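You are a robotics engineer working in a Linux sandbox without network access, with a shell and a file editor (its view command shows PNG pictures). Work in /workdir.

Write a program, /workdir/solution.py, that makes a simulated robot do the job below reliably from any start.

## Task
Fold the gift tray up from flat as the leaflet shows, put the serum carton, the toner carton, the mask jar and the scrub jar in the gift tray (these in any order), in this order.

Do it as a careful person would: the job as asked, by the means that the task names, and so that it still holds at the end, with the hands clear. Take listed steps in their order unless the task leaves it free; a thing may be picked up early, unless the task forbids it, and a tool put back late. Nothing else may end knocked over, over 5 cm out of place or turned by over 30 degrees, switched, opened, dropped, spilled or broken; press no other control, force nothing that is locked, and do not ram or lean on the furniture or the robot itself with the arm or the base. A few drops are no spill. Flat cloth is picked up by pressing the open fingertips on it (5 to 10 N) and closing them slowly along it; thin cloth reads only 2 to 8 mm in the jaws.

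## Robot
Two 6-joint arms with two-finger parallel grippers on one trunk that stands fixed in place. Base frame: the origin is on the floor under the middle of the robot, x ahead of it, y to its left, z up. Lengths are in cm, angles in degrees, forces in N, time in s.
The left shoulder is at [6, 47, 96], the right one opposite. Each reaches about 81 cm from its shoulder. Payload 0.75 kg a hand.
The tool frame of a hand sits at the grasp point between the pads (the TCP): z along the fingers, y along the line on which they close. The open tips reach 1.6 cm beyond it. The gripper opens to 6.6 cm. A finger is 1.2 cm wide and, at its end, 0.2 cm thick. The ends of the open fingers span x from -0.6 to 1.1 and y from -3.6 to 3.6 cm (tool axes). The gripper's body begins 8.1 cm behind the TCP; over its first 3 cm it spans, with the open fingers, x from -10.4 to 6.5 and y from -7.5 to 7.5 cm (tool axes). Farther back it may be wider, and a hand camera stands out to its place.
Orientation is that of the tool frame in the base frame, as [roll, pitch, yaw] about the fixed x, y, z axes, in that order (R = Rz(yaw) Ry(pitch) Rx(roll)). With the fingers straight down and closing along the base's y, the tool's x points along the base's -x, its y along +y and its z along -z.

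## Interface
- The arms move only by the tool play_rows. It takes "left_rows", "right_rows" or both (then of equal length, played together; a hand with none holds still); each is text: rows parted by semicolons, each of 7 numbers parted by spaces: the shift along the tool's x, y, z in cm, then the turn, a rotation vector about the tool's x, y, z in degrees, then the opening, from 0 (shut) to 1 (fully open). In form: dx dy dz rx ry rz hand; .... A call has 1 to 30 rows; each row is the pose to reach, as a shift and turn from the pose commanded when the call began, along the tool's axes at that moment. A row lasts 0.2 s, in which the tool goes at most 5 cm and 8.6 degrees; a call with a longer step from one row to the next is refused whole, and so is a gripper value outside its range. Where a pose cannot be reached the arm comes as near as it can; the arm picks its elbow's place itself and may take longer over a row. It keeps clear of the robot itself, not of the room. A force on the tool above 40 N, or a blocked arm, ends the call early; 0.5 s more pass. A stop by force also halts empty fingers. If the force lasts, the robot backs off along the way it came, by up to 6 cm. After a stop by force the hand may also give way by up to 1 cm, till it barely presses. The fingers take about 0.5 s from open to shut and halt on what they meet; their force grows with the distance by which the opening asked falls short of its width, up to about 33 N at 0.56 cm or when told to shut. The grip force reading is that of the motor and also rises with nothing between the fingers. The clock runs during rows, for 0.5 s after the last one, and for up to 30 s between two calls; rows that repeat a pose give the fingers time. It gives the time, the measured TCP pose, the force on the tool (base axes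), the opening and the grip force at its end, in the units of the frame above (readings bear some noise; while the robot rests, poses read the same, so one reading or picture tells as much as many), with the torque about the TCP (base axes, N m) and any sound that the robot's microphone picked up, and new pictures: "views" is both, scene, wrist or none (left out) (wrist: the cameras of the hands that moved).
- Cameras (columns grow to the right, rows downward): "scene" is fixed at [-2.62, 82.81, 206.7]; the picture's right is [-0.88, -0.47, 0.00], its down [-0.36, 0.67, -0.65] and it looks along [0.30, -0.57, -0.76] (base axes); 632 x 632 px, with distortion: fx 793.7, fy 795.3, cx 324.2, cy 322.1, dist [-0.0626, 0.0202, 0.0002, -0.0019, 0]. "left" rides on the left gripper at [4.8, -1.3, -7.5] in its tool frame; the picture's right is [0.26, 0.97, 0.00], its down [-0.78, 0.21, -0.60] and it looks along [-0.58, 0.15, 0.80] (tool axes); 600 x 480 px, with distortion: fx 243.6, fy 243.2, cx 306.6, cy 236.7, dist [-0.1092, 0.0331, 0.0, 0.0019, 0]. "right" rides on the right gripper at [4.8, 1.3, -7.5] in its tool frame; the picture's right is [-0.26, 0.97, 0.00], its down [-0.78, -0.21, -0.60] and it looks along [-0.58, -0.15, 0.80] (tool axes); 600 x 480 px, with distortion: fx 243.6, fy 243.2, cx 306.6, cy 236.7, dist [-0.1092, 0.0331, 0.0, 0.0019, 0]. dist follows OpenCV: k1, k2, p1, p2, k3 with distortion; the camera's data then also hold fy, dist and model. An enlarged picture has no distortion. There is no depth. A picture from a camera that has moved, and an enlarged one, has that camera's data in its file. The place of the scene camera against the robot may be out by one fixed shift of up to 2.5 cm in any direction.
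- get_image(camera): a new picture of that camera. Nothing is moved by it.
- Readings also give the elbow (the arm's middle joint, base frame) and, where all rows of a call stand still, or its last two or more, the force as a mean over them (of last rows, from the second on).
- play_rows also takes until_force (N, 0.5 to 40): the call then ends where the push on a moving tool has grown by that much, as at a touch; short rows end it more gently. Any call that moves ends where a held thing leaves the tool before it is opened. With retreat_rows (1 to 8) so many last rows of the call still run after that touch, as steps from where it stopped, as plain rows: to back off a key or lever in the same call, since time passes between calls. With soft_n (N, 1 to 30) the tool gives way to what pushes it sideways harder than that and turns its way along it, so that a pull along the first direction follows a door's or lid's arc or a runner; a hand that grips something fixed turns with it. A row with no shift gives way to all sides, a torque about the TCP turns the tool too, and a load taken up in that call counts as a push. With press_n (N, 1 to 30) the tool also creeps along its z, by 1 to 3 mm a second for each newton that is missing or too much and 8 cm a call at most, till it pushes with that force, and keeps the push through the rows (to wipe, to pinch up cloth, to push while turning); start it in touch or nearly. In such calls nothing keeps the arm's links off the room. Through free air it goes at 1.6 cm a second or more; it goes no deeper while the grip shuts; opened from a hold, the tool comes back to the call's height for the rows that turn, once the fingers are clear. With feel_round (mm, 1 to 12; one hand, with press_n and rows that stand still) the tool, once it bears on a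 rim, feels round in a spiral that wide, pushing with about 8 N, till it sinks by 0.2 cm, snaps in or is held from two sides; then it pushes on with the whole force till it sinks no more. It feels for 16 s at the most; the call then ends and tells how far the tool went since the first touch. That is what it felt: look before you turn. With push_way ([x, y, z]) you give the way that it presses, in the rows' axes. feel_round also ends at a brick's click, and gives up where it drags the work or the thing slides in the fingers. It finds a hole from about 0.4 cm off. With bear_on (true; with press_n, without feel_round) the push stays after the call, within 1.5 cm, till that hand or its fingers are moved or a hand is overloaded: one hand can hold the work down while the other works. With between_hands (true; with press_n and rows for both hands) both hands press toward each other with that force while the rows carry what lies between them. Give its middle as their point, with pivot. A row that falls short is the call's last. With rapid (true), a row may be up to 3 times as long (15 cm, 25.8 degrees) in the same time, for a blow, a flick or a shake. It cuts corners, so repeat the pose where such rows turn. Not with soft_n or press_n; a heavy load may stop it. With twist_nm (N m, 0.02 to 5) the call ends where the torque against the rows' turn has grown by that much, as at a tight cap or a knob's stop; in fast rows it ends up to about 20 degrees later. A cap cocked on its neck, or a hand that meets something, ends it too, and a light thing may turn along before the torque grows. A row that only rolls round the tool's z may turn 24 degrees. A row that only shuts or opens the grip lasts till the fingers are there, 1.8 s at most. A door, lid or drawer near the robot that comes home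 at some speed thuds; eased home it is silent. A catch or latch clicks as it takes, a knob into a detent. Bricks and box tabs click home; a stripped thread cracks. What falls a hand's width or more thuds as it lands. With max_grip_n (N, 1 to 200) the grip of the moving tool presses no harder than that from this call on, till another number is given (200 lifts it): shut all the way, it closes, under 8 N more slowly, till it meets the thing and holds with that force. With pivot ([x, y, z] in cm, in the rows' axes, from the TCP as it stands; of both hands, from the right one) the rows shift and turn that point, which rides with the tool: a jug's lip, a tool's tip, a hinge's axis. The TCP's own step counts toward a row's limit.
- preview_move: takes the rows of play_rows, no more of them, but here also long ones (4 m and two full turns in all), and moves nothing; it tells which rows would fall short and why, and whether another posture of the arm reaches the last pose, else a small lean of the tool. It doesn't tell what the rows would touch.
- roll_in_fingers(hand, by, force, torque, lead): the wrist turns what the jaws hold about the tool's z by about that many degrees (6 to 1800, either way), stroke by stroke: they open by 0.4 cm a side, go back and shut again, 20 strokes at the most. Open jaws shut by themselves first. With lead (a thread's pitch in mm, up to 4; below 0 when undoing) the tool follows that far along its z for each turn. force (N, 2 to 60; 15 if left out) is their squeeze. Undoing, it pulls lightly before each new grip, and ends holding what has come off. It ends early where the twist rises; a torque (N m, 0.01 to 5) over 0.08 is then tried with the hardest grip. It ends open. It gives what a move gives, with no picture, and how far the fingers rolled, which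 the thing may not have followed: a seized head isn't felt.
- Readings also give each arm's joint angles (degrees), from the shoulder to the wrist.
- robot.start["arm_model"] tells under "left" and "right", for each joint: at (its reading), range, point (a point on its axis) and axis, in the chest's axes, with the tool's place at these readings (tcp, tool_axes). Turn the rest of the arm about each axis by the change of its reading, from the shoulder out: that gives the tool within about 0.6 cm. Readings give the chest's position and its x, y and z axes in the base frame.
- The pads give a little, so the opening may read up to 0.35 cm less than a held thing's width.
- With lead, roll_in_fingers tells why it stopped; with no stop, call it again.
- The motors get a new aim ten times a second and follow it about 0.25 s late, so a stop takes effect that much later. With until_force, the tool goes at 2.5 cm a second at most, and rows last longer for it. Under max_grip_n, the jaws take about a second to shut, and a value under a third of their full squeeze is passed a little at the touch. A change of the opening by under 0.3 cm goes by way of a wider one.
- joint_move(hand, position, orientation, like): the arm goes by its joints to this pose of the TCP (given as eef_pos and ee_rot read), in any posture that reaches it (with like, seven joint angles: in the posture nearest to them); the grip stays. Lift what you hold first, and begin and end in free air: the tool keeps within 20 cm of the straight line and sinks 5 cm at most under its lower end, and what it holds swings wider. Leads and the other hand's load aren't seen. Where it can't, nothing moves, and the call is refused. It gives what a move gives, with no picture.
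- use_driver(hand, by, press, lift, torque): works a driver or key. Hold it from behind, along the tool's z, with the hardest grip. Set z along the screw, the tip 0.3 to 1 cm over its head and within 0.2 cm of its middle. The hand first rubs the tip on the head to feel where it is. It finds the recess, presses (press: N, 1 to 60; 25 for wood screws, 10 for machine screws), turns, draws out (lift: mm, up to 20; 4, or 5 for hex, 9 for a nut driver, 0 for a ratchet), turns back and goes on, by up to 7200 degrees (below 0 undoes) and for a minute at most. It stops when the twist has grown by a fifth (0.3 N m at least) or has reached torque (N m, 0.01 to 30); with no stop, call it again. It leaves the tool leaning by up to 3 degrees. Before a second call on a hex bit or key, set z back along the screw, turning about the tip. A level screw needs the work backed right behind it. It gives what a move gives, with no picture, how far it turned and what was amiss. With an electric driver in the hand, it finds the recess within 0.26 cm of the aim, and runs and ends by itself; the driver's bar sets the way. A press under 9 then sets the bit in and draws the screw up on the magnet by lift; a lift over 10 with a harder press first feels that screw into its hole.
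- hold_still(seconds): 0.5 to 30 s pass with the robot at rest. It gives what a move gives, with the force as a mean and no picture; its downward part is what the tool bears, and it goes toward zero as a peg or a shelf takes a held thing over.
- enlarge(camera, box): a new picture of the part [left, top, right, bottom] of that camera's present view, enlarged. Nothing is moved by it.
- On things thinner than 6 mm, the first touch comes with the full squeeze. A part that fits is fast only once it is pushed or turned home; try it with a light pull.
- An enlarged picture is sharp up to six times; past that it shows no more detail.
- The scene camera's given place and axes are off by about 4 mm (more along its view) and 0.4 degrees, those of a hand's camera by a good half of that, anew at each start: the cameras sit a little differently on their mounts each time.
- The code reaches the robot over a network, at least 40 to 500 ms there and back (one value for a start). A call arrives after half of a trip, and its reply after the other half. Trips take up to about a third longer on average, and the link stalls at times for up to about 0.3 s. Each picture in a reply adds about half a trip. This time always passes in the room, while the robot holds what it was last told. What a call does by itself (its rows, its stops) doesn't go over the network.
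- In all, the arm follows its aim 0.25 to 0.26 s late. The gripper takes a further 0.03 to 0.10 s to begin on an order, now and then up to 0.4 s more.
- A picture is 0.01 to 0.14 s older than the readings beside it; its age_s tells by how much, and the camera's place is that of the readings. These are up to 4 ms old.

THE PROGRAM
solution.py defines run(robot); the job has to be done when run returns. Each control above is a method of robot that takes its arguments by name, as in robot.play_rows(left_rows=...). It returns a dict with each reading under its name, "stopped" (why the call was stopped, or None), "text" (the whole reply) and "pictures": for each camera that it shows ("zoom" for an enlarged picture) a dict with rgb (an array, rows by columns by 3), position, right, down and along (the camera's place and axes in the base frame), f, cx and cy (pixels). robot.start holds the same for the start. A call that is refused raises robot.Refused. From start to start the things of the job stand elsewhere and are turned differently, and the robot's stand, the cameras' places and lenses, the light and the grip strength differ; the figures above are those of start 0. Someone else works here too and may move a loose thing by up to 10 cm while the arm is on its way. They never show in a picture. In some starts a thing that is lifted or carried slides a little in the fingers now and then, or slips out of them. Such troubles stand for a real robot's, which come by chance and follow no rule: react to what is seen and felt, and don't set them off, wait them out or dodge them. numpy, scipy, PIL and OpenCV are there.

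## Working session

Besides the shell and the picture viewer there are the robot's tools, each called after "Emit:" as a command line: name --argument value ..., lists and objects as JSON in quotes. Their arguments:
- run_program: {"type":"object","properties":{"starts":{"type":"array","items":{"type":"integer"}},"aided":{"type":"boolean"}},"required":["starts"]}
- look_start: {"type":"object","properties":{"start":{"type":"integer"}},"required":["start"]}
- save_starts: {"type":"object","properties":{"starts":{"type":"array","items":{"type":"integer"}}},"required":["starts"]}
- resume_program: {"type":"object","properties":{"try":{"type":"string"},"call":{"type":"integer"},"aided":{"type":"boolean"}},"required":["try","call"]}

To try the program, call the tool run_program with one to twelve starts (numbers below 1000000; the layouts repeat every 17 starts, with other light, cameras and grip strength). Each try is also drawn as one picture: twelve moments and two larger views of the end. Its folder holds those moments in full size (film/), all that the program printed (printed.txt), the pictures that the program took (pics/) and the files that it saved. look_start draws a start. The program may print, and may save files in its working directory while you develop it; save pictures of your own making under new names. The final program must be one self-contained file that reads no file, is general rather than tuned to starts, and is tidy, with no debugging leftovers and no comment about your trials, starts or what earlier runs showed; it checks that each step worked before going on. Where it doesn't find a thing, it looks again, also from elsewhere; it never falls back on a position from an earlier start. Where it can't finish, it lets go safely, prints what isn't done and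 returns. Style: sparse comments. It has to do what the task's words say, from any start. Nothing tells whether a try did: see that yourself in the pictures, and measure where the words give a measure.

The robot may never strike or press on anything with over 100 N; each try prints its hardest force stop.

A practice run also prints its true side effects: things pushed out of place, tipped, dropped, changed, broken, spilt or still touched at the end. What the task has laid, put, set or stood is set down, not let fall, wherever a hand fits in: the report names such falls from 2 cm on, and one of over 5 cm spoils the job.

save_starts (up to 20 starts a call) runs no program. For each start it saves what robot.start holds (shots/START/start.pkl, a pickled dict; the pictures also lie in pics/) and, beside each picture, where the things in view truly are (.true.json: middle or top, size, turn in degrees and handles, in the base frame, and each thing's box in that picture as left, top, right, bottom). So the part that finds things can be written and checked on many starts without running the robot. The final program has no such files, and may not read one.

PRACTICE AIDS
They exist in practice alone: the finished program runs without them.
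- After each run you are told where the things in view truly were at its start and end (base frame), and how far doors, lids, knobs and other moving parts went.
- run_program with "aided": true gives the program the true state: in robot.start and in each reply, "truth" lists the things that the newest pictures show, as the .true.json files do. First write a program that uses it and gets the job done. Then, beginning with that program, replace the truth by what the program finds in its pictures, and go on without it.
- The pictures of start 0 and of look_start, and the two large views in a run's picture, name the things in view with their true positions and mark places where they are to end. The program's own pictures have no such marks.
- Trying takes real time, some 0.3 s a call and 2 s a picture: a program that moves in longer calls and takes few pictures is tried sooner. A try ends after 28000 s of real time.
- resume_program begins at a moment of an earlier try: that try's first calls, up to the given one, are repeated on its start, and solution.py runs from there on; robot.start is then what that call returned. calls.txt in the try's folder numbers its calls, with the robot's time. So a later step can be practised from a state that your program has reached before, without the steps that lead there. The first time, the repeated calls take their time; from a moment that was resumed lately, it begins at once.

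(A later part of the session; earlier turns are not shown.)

```bash
cd /workdir; ls; wc -l src/* dev/*; cat mk2; cat src/a_kin.py
```

```text
dev
mk
mk2
mont
pics
runs
shots
solution.py
src
start0
  246 src/a_kin.py
   12 src/b_model.py
  225 src/c_fold.py
   48 dev/aid.py
   35 dev/arm.py
   22 dev/com.py
   11 dev/e1.py
   27 dev/e10.py
   57 dev/e11.py
   23 dev/e12.py
   25 dev/e13.py
   21 dev/e14.py
   17 dev/e15.py
    2 dev/e16.py
    8 dev/e17.py
   20 dev/e18.py
   14 dev/e19.py
   16 dev/e2.py
   20 dev/e20.py
    8 dev/e21.py
   11 dev/e22.py
   12 dev/e23.py
    8 dev/e24.py
   30 dev/e3.py
   28 dev/e4.py
   39 dev/e5.py
   29 dev/e6.py
   18 dev/e7.py
   31 dev/e8.py
   35 dev/e9.py
   30 dev/fake.py
   79 dev/fold.py
   12 dev/k1.py
   60 dev/kin.py
   66 dev/lib0.py
    2 dev/res16.py
    2 dev/res7.py
  153 dev/rig.py
 1502 total
#!/bin/bash
cd /workdir; cat src/a_kin.py src/b_model.py src/c_fold.py dev/res${RES:-16}.py dev/aid.py "$@" > solution.py
"""Folds the gift tray up from its flat blank and packs the two cartons and the two jars into it."""
import cv2
import numpy as np
from scipy.spatial.transform import Rotation as Rot

LEFT, RIGHT = 1, -1
FRONT, BACK = -1, 1
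SIDES = {LEFT: 'left', RIGHT: 'right'}
JOINTS = [0, 1, 3, 4, 5, 6]
STIFFNESS = np.array([70, 265, 227, 10, 37, 10.0])  # N m per radian
OPEN = 6.6
DOWN = np.diag([-1.0, 1.0, -1.0])
UP = np.array([0, 0, 1.0])


class Trouble(Exception):
    """A move could not be made as planned; the step may be tried again."""


class GiveUp(Exception):
    """The job cannot be finished."""


def sin(degrees):
    return np.sin(np.radians(degrees))


def cos(degrees):
    return np.cos(np.radians(degrees))


def turn(axis, degrees):
    x, y, z = axis
    K = np.array([[0, -z, y], [z, 0, -x], [-y, x, 0]])
    return np.eye(3) + sin(degrees) * K + (1 - cos(degrees)) * K @ K


def Rx(degrees):
    return turn((1, 0, 0), degrees)


def Ry(degrees):
    return turn((0, 1, 0), degrees)


def Rz(degrees):
    return turn((0, 0, 1), degrees)


def rotvec(R):
    return np.degrees(cv2.Rodrigues(R)[0].ravel())


def rotation(vector):
    return cv2.Rodrigues(np.radians(np.asarray(vector, float)))[0]


# ---------------------------------------------------------------- arms

class Arm:
    def __init__(self, model, chest):
        self.at = np.array(model['at'])[JOINTS]
        self.range = np.array(model['range'])[JOINTS]
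        self.axis = np.array(model['axis'])[JOINTS]
        self.axis /= np.linalg.norm(self.axis, axis=1)[:, None]
        self.point = np.array(model['point'])[JOINTS] + chest
        self.tcp = np.array(model['tcp']) + chest
        self.tool = Rot.from_matrix(np.array(model['tool_axes']).T).as_matrix()

    def chain(self, q):
        R, t, axes, points = np.eye(3), np.zeros(3), [], []
        for axis, point, change in zip(self.axis, self.point, q - self.at):
            axis, point = R @ axis, R @ point + t
            axes.append(axis)
            points.append(point)
            Q = rotation(axis * change)
            R, t = Q @ R, Q @ (t - point) + point
        return R @ self.tcp + t, R @ self.tool, np.array(axes), np.array(points)

    def pose(self, q):
        return self.chain(q)[:2]

    def solve(self, p, R, q):
        """Joint angles for a pose, near q; None where they are out of range or the wrist is nearly straight."""
        for _ in range(40):
            x, M, axes, points = self.chain(q)
            error = np.r_[p - x, 20 * np.radians(rotvec(R @ M.T))]
            if np.abs(error).max() < 0.003:
                inside = (q > self.range[:, 0] + 2).all() and (q < self.range[:, 1] - 2).all()
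                return q if inside and q[4] > 8 else None
            J = np.vstack([np.cross(axes, x - points).T, 20 * axes.T])
            step = np.degrees(np.linalg.solve(J.T @ J + 0.05 * np.eye(6), J.T @ error))
            q = q + step * min(1, 25 / np.abs(step).max())
        return None

    def aim(self, q, way, wrench):
        """The pose to command so that the soft joints, moving this way under this load, come to q."""
        x, _, axes, points = self.chain(q)
        lever = np.einsum('ij,ij->i', np.cross(x - points, -UP), axes) / 50
        load = 0.35 * lever[1] + 0.65 * np.cross(points[4] - points[1], -UP) @ axes[1] / 50
        sag = np.array([0, 0.1 - 1.28 * load, -0.5, 0.04 - 1.2 * lever[3], -1.2 * lever[4], 0])
        friction = np.array([0.22, 0.75 * load, 0.42, 0.12, 0.1, 0.22])
        torque = (np.cross(axes, x - points) @ wrench[:3] + axes @ wrench[3:]) / 100
        return self.pose(q + sag + friction * way + np.degrees(torque / STIFFNESS))


class Way:
    """A waypoint: the TCP's pose, the opening in cm, and a push to exert at a point beside the TCP."""

    def __init__(self, p, R, gap, push=(0, 0, 0), lever=(0, 0, 0), rows=1):
        self.p, self.R, self.gap, self.rows = np.array(p, float), R, gap, rows
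        self.wrench = np.r_[push, np.cross(lever, push)]


def tip_offset(R, finger, gap):
    """From the TCP to the lowest corner of a fingertip; finger is its side on the tool's y."""
    return R @ [0.25, finger * gap / 2, 1.6] - UP * (0.7 * abs(R[2, 0]) + 0.1 * abs(R[2, 1]))


def tip(point, R, gap=0, finger=0, push=(0, 0, 0), rows=1):
    offset = tip_offset(R, finger, gap)
    return Way(point - offset, R, gap, push, offset, rows)


def hand_points(p, R, gap):
    """Points on the surface of a hand: fingers, rail, both cameras and motor."""
    points = []
    for back in np.arange(0, 9.8, 0.8):
        for x in (-0.6 - 0.3 * back, 0.25, 1.1 + 0.15 * back):
            for y in (gap / 2, gap / 2 + 0.2 + 0.23 * back):
                points += [(x, y, 1.6 - back), (x, -y, 1.6 - back)]
    for low, high in (((-3, -7.5, -11), (3, 7.5, -8.1)), ((-11.3, -2.7, -15), (-3, 2.7, -8.1)),
                      ((3, -2.2, -10), (6.6, 2.2, -6.6)), ((-3.5, -3.5, -22), (3.5, 3.5, -11))):
        grid = np.meshgrid(*[np.linspace(a, b, int((b - a) / 1.8) + 2) for a, b in zip(low, high)])
        points += list(np.reshape(grid, (3, -1)).T)
    return p + np.array(points) @ R.T


class Hand:
    def __init__(self, side, start):
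        self.name = SIDES[side]
        self.arm = Arm(start['arm_model'][self.name], np.array(start['chest position']))
        self.read(start)
        self.gap = min(OPEN, self.width)
        self.rest()

    def read(self, reply):
        self.p = np.array(reply[self.name + '_eef_pos'], float)
        self.R = Rot.from_euler('xyz', reply[self.name + '_ee_rot'], degrees=True).as_matrix()
        self.q = np.array(reply[self.name + '_joint angles'])[JOINTS]
        self.force = np.array(reply[self.name + '_contact_force'], float)
        self.width = reply[self.name + '_width']

    def rest(self, command=None):
        self.goal, self.way, self.wrench = self.q, np.zeros(6), np.zeros(6)
        self.command = command or self.arm.aim(self.q, self.way, self.wrench)

    def tip(self, finger=0):
        return self.p + tip_offset(self.R, finger, self.width)

    def reaches(self, ways):
        q = self.arm.at
        for way in ways:
            q = self.arm.solve(way.p, way.R, q)
            if q is None:
                return False
        return True

    def plan(self, ways, step):
        """Joint angles, opening and wrench for each row on straight lines through the waypoints."""
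        p, R = self.arm.pose(self.goal)
        q, gap, wrench, path = self.goal, self.gap, self.wrench, []
        for way in ways:
            spin = rotvec(R.T @ way.R)
            rows = int(np.ceil(max(np.linalg.norm(way.p - p) / step, np.linalg.norm(spin) / 7, way.rows,
                                   np.linalg.norm((way.wrench - wrench)[:3]) / 5)))
            for f in np.arange(1, rows + 1) / rows:
                q = self.arm.solve(p + (way.p - p) * f, R @ rotation(spin * f), q)
                if q is None:
                    raise Trouble(f'the {self.name} hand cannot reach {np.round(way.p, 1)}')
                path.append((q, gap + (way.gap - gap) * f, wrench + (way.wrench - wrench) * f))
            p, R, gap, wrench = way.p, way.R, way.gap, way.wrench
        return path

    def commands(self, path):
        """The poses to command for a path, no farther apart than a row may go."""
        (p0, R0), out = self.command, []
        for q, gap, self.wrench in path:
            self.way = np.clip(self.way + (q - self.goal) / 0.08, -1, 1)
            self.goal = q
            p, R = self.arm.aim(q, self.way, self.wrench)
            spin = rotvec(R0.T @ R)
            parts = int(max(np.linalg.norm(p - p0) / 4.8, np.linalg.norm(spin) / 8.3)) + 1
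            out += [(p0 + (p - p0) * f, R0 @ rotation(spin * f), gap) for f in np.arange(1, parts + 1) / parts]
            p0, R0 = p, R
        return out

    def rows(self, commands):
        p0, R0 = self.command
        rows = [[*(R0.T @ (p - p0)), *rotvec(R0.T @ R), np.clip(gap / OPEN, 0, 1)] for p, R, gap in commands]
        self.command, self.gap = commands[-1][:2], commands[-1][2]
        return ';'.join(' '.join(f'{x:.3f}' for x in row) for row in rows)


class Rig:
    def __init__(self, robot):
        self.robot = robot
        self.hands = {side: Hand(side, robot.start) for side in SIDES}
        self.adrift = False

    def call(self, control, **arguments):
        try:
            reply = getattr(self.robot, control)(**arguments)
        except self.robot.Refused as refusal:
            raise Trouble(str(refusal))
        if 'left_eef_pos' in reply:
            for hand in self.hands.values():
                hand.read(reply)
        return reply

    def jump(self, side, way):
        hand = self.hands[side]
        q = hand.arm.solve(way.p, way.R, hand.arm.at)
        if q is None:
            raise Trouble(f'the {hand.name} hand cannot reach {np.round(way.p, 1)}')
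        self.call('joint_move', hand=hand.name, position=way.p.tolist(), like=np.insert(q, 2, 0).tolist(),
                  orientation=Rot.from_matrix(way.R).as_euler('xyz', degrees=True).tolist())
        hand.rest((way.p, way.R))

    def move(self, ways, step=3.5, **options):
        """Moves the hands, given as {side: waypoints}, together; returns the text of the replies."""
        paths = {self.hands[side]: self.hands[side].plan(some, step) for side, some in ways.items()}
        commands = {hand: hand.commands(path) for hand, path in paths.items()}
        length, text = max(map(len, commands.values())), ''
        for first in range(0, length, 30):
            rows = {hand.name + '_rows': hand.rows([some[min(i, len(some) - 1)]
                                                    for i in range(first, min(first + 30, length))])
                    for hand, some in commands.items()}
            reply = self.call('play_rows', **rows, **options)
            text += reply['text']
            if reply['stopped'] or 'out of reach' in reply['text']:
                for hand in self.hands.values():
                    hand.rest()
                self.adrift = True
                raise Trouble(reply['stopped'] or 'out of reach')
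        return text
```

```bash
cd /workdir; cat src/b_model.py src/c_fold.py; cat dev/aid.py; cat dev/e23.py dev/e24.py
```

```text
# ---------------------------------------------------------------- the tray

HALF_WIDTH, HALF_LENGTH, WALL = 7.15, 12.55, 5.0


class Tray:
    def __init__(self, origin, yaw):
        self.origin, self.yaw, self.angle = np.array(origin, float), yaw, {}

    @property
    def axes(self):
        return Rz(self.yaw)
# ---------------------------------------------------------------- folding

class Folder:
    """The folding moves. Places are in the tray's frame: u to the back, v to the left, z above the board."""

    def at(self, u, v, z):
        return self.tray.origin + self.tray.axes @ [u, v, z]

    def local(self, point):
        return self.tray.axes.T @ (point - self.tray.origin)

    def posture(self, side, lean, pitch=0, spin=90):
        """Leaning toward the hand's own side, pitched to the back; the jaws close along u (spin 90) or v (0)."""
        return self.tray.axes @ Rx(-side * lean) @ Ry(pitch) @ Rz(-side * spin) @ DOWN

    def tip(self, u, v, z, R, gap=0, finger=0, push=(0, 0, 0), rows=1):
        return tip(self.at(u, v, z), R, gap, finger, self.tray.axes @ push, rows)

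    def go(self, side, ways, step=3.5, **options):
        return self.rig.move({side: ways}, step, **options)

    def choose(self, side, make, options):
        """The first option whose waypoints the hand reaches clear of the goods, else the clearest it reaches."""
        best, best_room = None, -np.inf
        for option in options:
            ways = make(*option)
            if self.rig.hands[side].reaches(ways):
                room = self.room(ways)
                if room > best_room:
                    best, best_room = option, room
                if room > 0.6:
                    break
        if best is None:
            raise Trouble(f'the {SIDES[side]} hand cannot reach its work')
        return best

    def hold(self, side, u, v, lean, pitch=0, force=28, height=8, spin=90, aside=0):
        def make(lean, pitch):
            R = self.posture(side, lean, pitch, spin)
            return [self.tip(u + aside, v, height, R), self.tip(u + aside, v, 2.5, R), self.tip(u, v, 0.3, R, push=(0, 0, -6))]

        ways = make(*self.choose(side, make, [(lean + a, pitch - b) for a, b in ((0, 0), (0, 10), (5, 20), (8, 30))]))
        self.go(side, ways[:2])
        self.go(side, ways[2:], 0.7)
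        u, v, _ = self.local(self.rig.hands[side].tip())
        self.go(side, [self.tip(u, v, 0.45, ways[0].R, push=(0, 0, -force), rows=3)])

    def let_go(self, side, height=8):
        hand = self.rig.hands[side]
        R = hand.arm.pose(hand.goal)[1]
        u, v, z = self.local(hand.tip())
        self.go(side, [self.tip(u, v, z, R, hand.gap), self.tip(u, v, max(z, height), R, hand.gap)])

    def start_long_walls(self):
        """With the back wall held down, lifts the blank by its front edge, takes the front wall in the jaws
        and bends it as the base comes down, so that both long creases take a set."""
        holder = RIGHT if self.tray.origin[1] < 0 else LEFT
        side, v = -holder, np.clip(-self.tray.origin[1], -4, 4)
        self.hold(holder, HALF_WIDTH + 3.3, v + holder, 30, 0, spin=0, height=4)
        v, edge, reach = v + 3 * side, -HALF_WIDTH - WALL, HALF_WIDTH * 2 + WALL

        def finger(u, z, push=(0, 0, 0), slope=8):
            return self.tip(u, v, z, self.posture(side, 20, -slope), OPEN, -side, push)

        def arc(angle, force, below=0, slope=8):
            return finger(HALF_WIDTH - reach * cos(angle) + below * sin(slope), floor + reach * sin(angle) - below * cos(slope),
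                          (force * cos(angle), 0, 1.5 - force * sin(angle)), slope)

        def jaws(base, wall, gap, rows=1):
            u, z = HALF_WIDTH * (1 - 2 * cos(base)) - 2.2 * cos(wall), 0.15 + 2 * HALF_WIDTH * sin(base) + 2.2 * sin(wall)
            return self.tip(u, v, z, self.posture(side, 20, wall - 90), gap, rows=rows)

        self.go(side, [finger(edge - 1.1, 6), finger(edge - 1.1, 2)])
        self.go(side, [finger(edge - 1.1, -0.2, (0, 0, -3))], 0.8)
        floor = self.local(self.rig.hands[side].tip(-side))[2]
        self.go(side, [finger(edge, floor, (3, 0, -3)), finger(edge, floor, (7, 0, -3))], 1)
        self.go(side, [arc(a, 7) for a in range(2, 13, 2)], 0.5)
        self.go(side, [arc(a, 7) for a in range(14, 41, 2)], 0.8)
        self.go(side, [arc(a, 3) for a in range(40, 20, -4)] + [finger(edge - 1, 4.5), finger(edge - 0.5, 0.7, slope=15)], 1.6)
        self.go(side, [arc(10, 4, 2.8, 15)] + [arc(a, 4, 2.8, np.interp(a, [10, 40], [15, 20])) for a in range(14, 55, 4)], 0.9)
        self.go(side, [jaws(54, 70, 0, 6), jaws(54, 70, 0, 4)])
        self.go(side, [jaws(b, w, 0) for b, w in ((50, 80), (42, 92), (32, 104), (20, 115))], 1)
        self.go(side, [jaws(22, 90, 0), jaws(24, 72, 0), jaws(24, 72, 4, 4)], 1)
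        self.go(side, [self.tip(-8.5, v, 14, self.posture(side, 20, -15), 4)])
        self.let_go(holder, 6)

    def plow(self, side, wall, v, angle, lean, slope=15):
        """Carries the raised edge of a long wall up on the pad of the outer finger and pushes the wall over."""
        hand, finger = self.rig.hands[side], wall * side
        R = self.posture(side, lean, wall * slope)

        def way(u, z, push=(0, 0)):
            return self.tip(wall * u, v, z, R, OPEN, finger, (-wall * push[0], 0, push[1]))

        start = max(0.15, WALL * sin(angle) - 1.5)
        ways = []
        for a in np.arange(angle, 90 - slope, 6):
            below = min(1.5, WALL * sin(a) - start + 0.15, 0.8 + (a - angle) / 40 + start)
            z = 0.15 + WALL * sin(a) - below
            lift = 0 if a == angle else np.interp(a, [10, 50], [4, 0])
            ways.append(way(HALF_WIDTH + WALL * cos(a) - below * np.tan(np.radians(slope)), z, (np.interp(a, [12, 30], [7, 4]), lift)))
        for a in range(85, 116, 10):
            ways.append(way(HALF_WIDTH + 3.6 * cos(a) + 0.15, 0.15 + 3.6 * sin(a), (4 * sin(a), 4 * cos(a))))
        return ways, [way(7.5, 3.8), way(11.8, 3.8), way(11.8, 7)]

    def crease(self, side, wall, v):
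        """Presses a half raised long wall nearly flat onto the base, so that it stands upright when let go."""
        def make(lean, pitch):
            R = self.posture(side, lean, wall * pitch)

            def on(a, force, rows=1):
                return self.tip(wall * (HALF_WIDTH + 4.2 * cos(a) + 0.2 * sin(a)), v, 0.15 + 4.2 * sin(a) - 0.2 * cos(a), R,
                                push=(-wall * force * sin(a), 0, force * cos(a)), rows=rows)

            return ([self.tip(wall * 12.8, v, 7, R), self.tip(wall * 12.8, v, 2, R)] + [on(a, 4) for a in range(40, 141, 10)]
                    + [on(150, 15), on(156, 29), on(157, 29, 30)] + [on(a, 0) for a in (140, 120, 100, 80)] + [self.tip(wall * 9, v, 8, R)])

        ways = make(*self.choose(side, make, [(20, 12), (28, 12), (28, 5), (35, 0)]))
        self.go(side, ways[:2])
        self.go(side, ways[2:-5], 1)
        self.go(side, ways[-5:], 1.6)

    def fold_wall(self, wall):
        angle = self.tray.angle['wall', wall]
        side = wall * (RIGHT if self.tray.origin[1] < 0 else LEFT)
        edge = HALF_WIDTH + WALL * cos(angle)

        def make(v, lean):
            ways, back = self.plow(side, wall, v, angle, lean)
            down = [self.tip(wall * (edge + 1), v, z, ways[0].R, OPEN, wall * side) for z in (7, 2.5, 0.2)]
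            return down + ways + back

        v, lean = self.choose(side, make, [(side * v, lean) for v in (6, 9, 3, 0, 11, -3) for lean in (20, 30)])
        ways = make(v, lean)
        self.hold(-side, -1.5 * wall, v - 3.5 * side, 30, -5 * wall)
        if angle < 38:
            self.go(side, ways[:2])
            self.go(side, ways[2:4], 0.8)
            self.go(side, ways[4:-3], 0.8)
            self.go(side, ways[-3:])
        self.glance()
        self.crease(side, wall, v)
        self.let_go(-side)

    def fold_ear(self, side, wall):
        """Sweeps an ear round its crease with the inner finger and pinches it against its wall."""
        def make(lean, pitch):
            R, slant = self.posture(side, lean, pitch), np.tan(np.radians(pitch))

            def sweep(u, v, gap, z=1.6):
                return self.tip(wall * u + slant * (z - 3), side * v, z, R, gap, -wall * side)

            def pinch(gap, rows):
                return self.tip(wall * HALF_WIDTH + slant * 1.8, side * 8, 1.8, R, gap, rows=rows)

            return [sweep(10.3, 8.5, 0, 7), sweep(10.3, 8.5, 0),
                    sweep(10.5, 13.3, 0), sweep(9.5, 15.2, 0), sweep(7.2, 15.9, 2), sweep(4.9, 15.2, 5),
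                    sweep(3.4, 13, 6), sweep(3.2, 11, 6), sweep(3.6, 9, 5), sweep(4.4, 8, 3.8),
                    pinch(2.4, 1), pinch(2, 2), pinch(2, 1),
                    sweep(4.4, 8, 3.7), sweep(3.2, 7, 5, 2), sweep(3, 5.5, 5.5, 4), sweep(3.4, 7, 6, 8)]

        ways = make(*self.choose(side, make, [(20, 0), (25, -5), (30, -10), (35, -15), (35, -25)]))
        self.go(side, ways[:1])
        self.hold(-side, wall * 6.1, -side * 5, 20, force=16, height=9, aside=-wall * 1.5)
        self.go(side, ways[1:2])
        self.go(side, ways[2:6], 1)
        self.go(side, ways[6:10], 1)
        self.go(side, ways[10:13], 1)
        self.go(side, ways[13:], 1.2)
        self.let_go(-side, 9)

    def end_way(self, side, v, z, lean, gap, finger, push=(0, 0), rows=1):
        """A fingertip over the tray's middle line, with the jaws closing along it; push is inward and upward."""
        return self.tip(0, side * v, z, self.posture(side, lean, 0, 0), gap, finger * side, (0, -side * push[0], push[1]), rows)

    def start_flap(self, side):
        """Lifts the edge of an end flap by friction until it takes a set."""
        def way(v, z, push=(0, 0)):
            return self.end_way(side, v, z, 10, OPEN, 1, push)

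        def arc(a, force):
            return way(edge - 5.45 * (1 - cos(a)), floor + 5.45 * sin(a), (force * cos(a) + 1.5 * sin(a), 1.5 * cos(a) - force * sin(a)))

        hand = self.rig.hands[side]
        self.go(side, [way(24.3, 7), way(24.3, 2.5)])
        self.go(side, [way(24.3, -0.2, (0, -3))], 0.8)
        floor = self.local(hand.tip(side))[2]
        self.go(side, [way(23.15, floor, (3, -3)), way(23.15, floor, (7, -3))], 1)
        edge = np.clip(abs(self.local(hand.tip(side))[1]), 22.6, 23.7)
        self.go(side, [arc(a, 7) for a in range(4, 25, 4)], 0.5)
        self.go(side, [arc(a, 5) for a in range(28, 57, 4)], 0.5)
        self.go(side, [arc(a, 1) for a in (50, 40, 30)] + [way(24.5, 3), way(25.5, 10)], 1.2)

    def roll_over(self, side):
        def inner(v, z, lean, gap, push=(0, 0), rows=1):
            return self.end_way(side, v, z, lean, gap, -1, push, rows)

        def on(a, r, lean):
            return inner(HALF_LENGTH + r * cos(a) + 0.2 * sin(a), 0.15 + r * sin(a) - 0.2 * cos(a), lean, 0)

        self.go(side, [inner(24.5, 8, 30, 0), inner(24.5, 2, 35, 0)])
        self.go(side, [inner(24.3, 0.1, 35, 0), inner(22, 0.1, 35, 0)], 0.6)
        self.go(side, [on(7, 8.9, 37), on(18, 8.2, 40), on(35, 7.7, 40)], 0.6)
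        self.go(side, [on(55, 7.7, 35), on(72, 8, 30), on(88, 8.3, 25)], 0.8)
        self.go(side, [inner(11.6, 8.3, 25, 2), inner(10.4, 7.8, 25, 4, (1, -1)), inner(9.5, 6.7, 22, 5, (0, -2))], 0.6)
        for a in [(9.9, 5.9, 20, 4.4, (-1, -2)), (9.6, 5.0, 18, 4.2, (-1, -2)), (9.3, 4.3, 15, 4.2, (-1, -3)), (9.3, 3.6, 12, 4, (-1, -3)),
                  (9.7, 2.9, 8, 3.5, (-1, -2)), (10.3, 2.4, 4, 2.8, (0, -2)), (11, 2, 2, 2, (0, -1)), (11.6, 1.8, 0, 1.2, (0, 0), 3),
                  (11.9, 1.8, 0, 0.6, (0, 0), 4)]:
            self.go(side, [inner(*a)], 0.5)
        self.go(side, [inner(10.5, 1.8, 0, 3.6, rows=3), inner(10.5, 9, 0, 3.6)])

    def fold_end(self, side):
        self.rig.move({-side: [self.tip(0, -side * 12, 13, self.posture(-side, 15, 0, 0))], side: [self.end_way(side, 25, 13, 10, OPEN, 1)]})
        self.hold(-side, 0, -side * 2, 15, spin=0, height=9)
        self.glance()
        self.start_flap(side)
        self.glance()
        self.roll_over(side)
        self.let_go(-side, 9)

    def park(self):
        ways = {}
        for side, hand in self.rig.hands.items():
            ways[side] = [self.tip(0, side * 14, 13, self.posture(side, 20))]
        self.rig.move(ways)
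import pickle
np.set_printoptions(precision=1, suppress=True, linewidth=200)
KEYS={'front wall':('wall',-1),'back wall':('wall',1)}
for s,n in SIDES.items():
    KEYS.update({n+' front ear':('ear',s,-1),n+' back ear':('ear',s,1),n+' outer wall':('outer',s),n+' wall top':('top',s),n+' inner wall':('inner',s)})
class DevRig(Rig):
    def __init__(S,robot):
        if 'arm_model' not in robot.start: robot.start['arm_model']=ARM_MODEL
        Rig.__init__(S,robot); S.truth={}; S.n=0; S.upd(robot.start); S.job=None
        S.sc=robot.start.get('pictures',{}).get('scene') or {k:np.array(v) if isinstance(v,list) else v for k,v in SCENE.items()}
    def upd(S,r):
        for t in r.get('truth') or []: S.truth[t['name']]=t
    def call(S,control,**a):
        r=Rig.call(S,control,**a); S.n+=1; S.upd(r)
        for l in r['text'].split('\n'):
            if 'sound' in l or 'heard' in l or 'click' in l or l.startswith('stopped'): print('   >>',l[:200])
        return r
    def ang(S):
        if 'gift tray' not in S.truth: return ''
        T=S.truth['gift tray']
        return ' '.join(f"{''.join(w[0] for w in n.split()[2:])}={t['now']:.0f}" for n,t in sorted(S.truth.items()) if abs(t.get('now',0))>1.5)+f" T{T['centre'][0]},{T['centre'][1]},{T['yaw']+90:.0f}"
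    def move(S,ways,step=3.5,**o):
        import sys
        f=sys._getframe(1)
        while f.f_code.co_name in('go',): f=f.f_back
        try: return Rig.move(S,ways,step,**o)
        finally:
            for s in ways:
                H=S.hands[s]
                print(f'[{S.n}] {f.f_code.co_name} {H.name[0]} {S.job.local(H.tip(-1))}{S.job.local(H.tip(1)) if H.width>0.3 else ""} e{H.p-H.arm.pose(H.goal)[0]} F{H.force.round()} q5={H.q[4]:.0f}',S.ang())
    def zoom(S,P,half):
        c=S.sc; d=np.array(P,float)-c['position']; z=d@c['along']
        u=c['cx']+c['f']*(d@c['right'])/z; v=c['cy']+c['f']*(d@c['down'])/z; r=c['f']*half/z
        return S.call('enlarge',camera='scene',box=[int(max(0,u-r)),int(max(0,v-r)),int(min(631,u+r)),int(min(631,v+r))])
class Aided(Folder):
    def __init__(S,robot,rig=None):
        S.rig=(rig or DevRig)(robot); S.rig.job=S
        if 'gift tray' not in S.rig.truth: S.rig.call('get_image',camera='scene')
        S.glance()
    def glance(S):
        T=S.rig.truth['gift tray']; c=np.array([*T['centre'][:2],74.8]); S.tray=Tray(c,T['yaw']+90)
        if T['centre'][2]>75.3: S.tray.origin[0]-=7.15*(1-cos(T['tilt']))
        for n,k in KEYS.items(): S.tray.angle[k]=S.rig.truth.get('gift tray '+n,{}).get('now',0)
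    def room(S,ways): return 9
def resync(S,side,holding=False):
    H=S.rig.hands[side]
    if not holding:
        S.rig.jump(side,Way(H.p+[0,0,0.5],H.R,H.gap))
def run(robot):
    S=Aided(robot)
    for s in SIDES:
        H=S.rig.hands[s]; S.go(s,[Way(H.p+[0,0,7],H.R,0)])
    for s in SIDES: S.rig.jump(s,S.tip(0,s*14,14,S.posture(s,20)))
    for s in (-1,1):
        for w in (FRONT,BACK):
            S.glance(); S.fold_ear(s,w)
        S.park()
    for s in (-1,1):
        S.glance(); S.fold_end(s)
    S.park(); S.rig.zoom(S.at(0,0,3),25)
def run(robot):
    S=Aided(robot)
    for s in SIDES:
        H=S.rig.hands[s]; S.go(s,[Way(H.p+[0,0,1],H.R,0)])
    for s in SIDES: S.rig.jump(s,S.tip(0,s*14,14,S.posture(s,20)))
    for s in (-1,1):
        S.glance(); S.fold_end(s)
    S.park(); S.rig.zoom(S.at(0,0,3),25)
```

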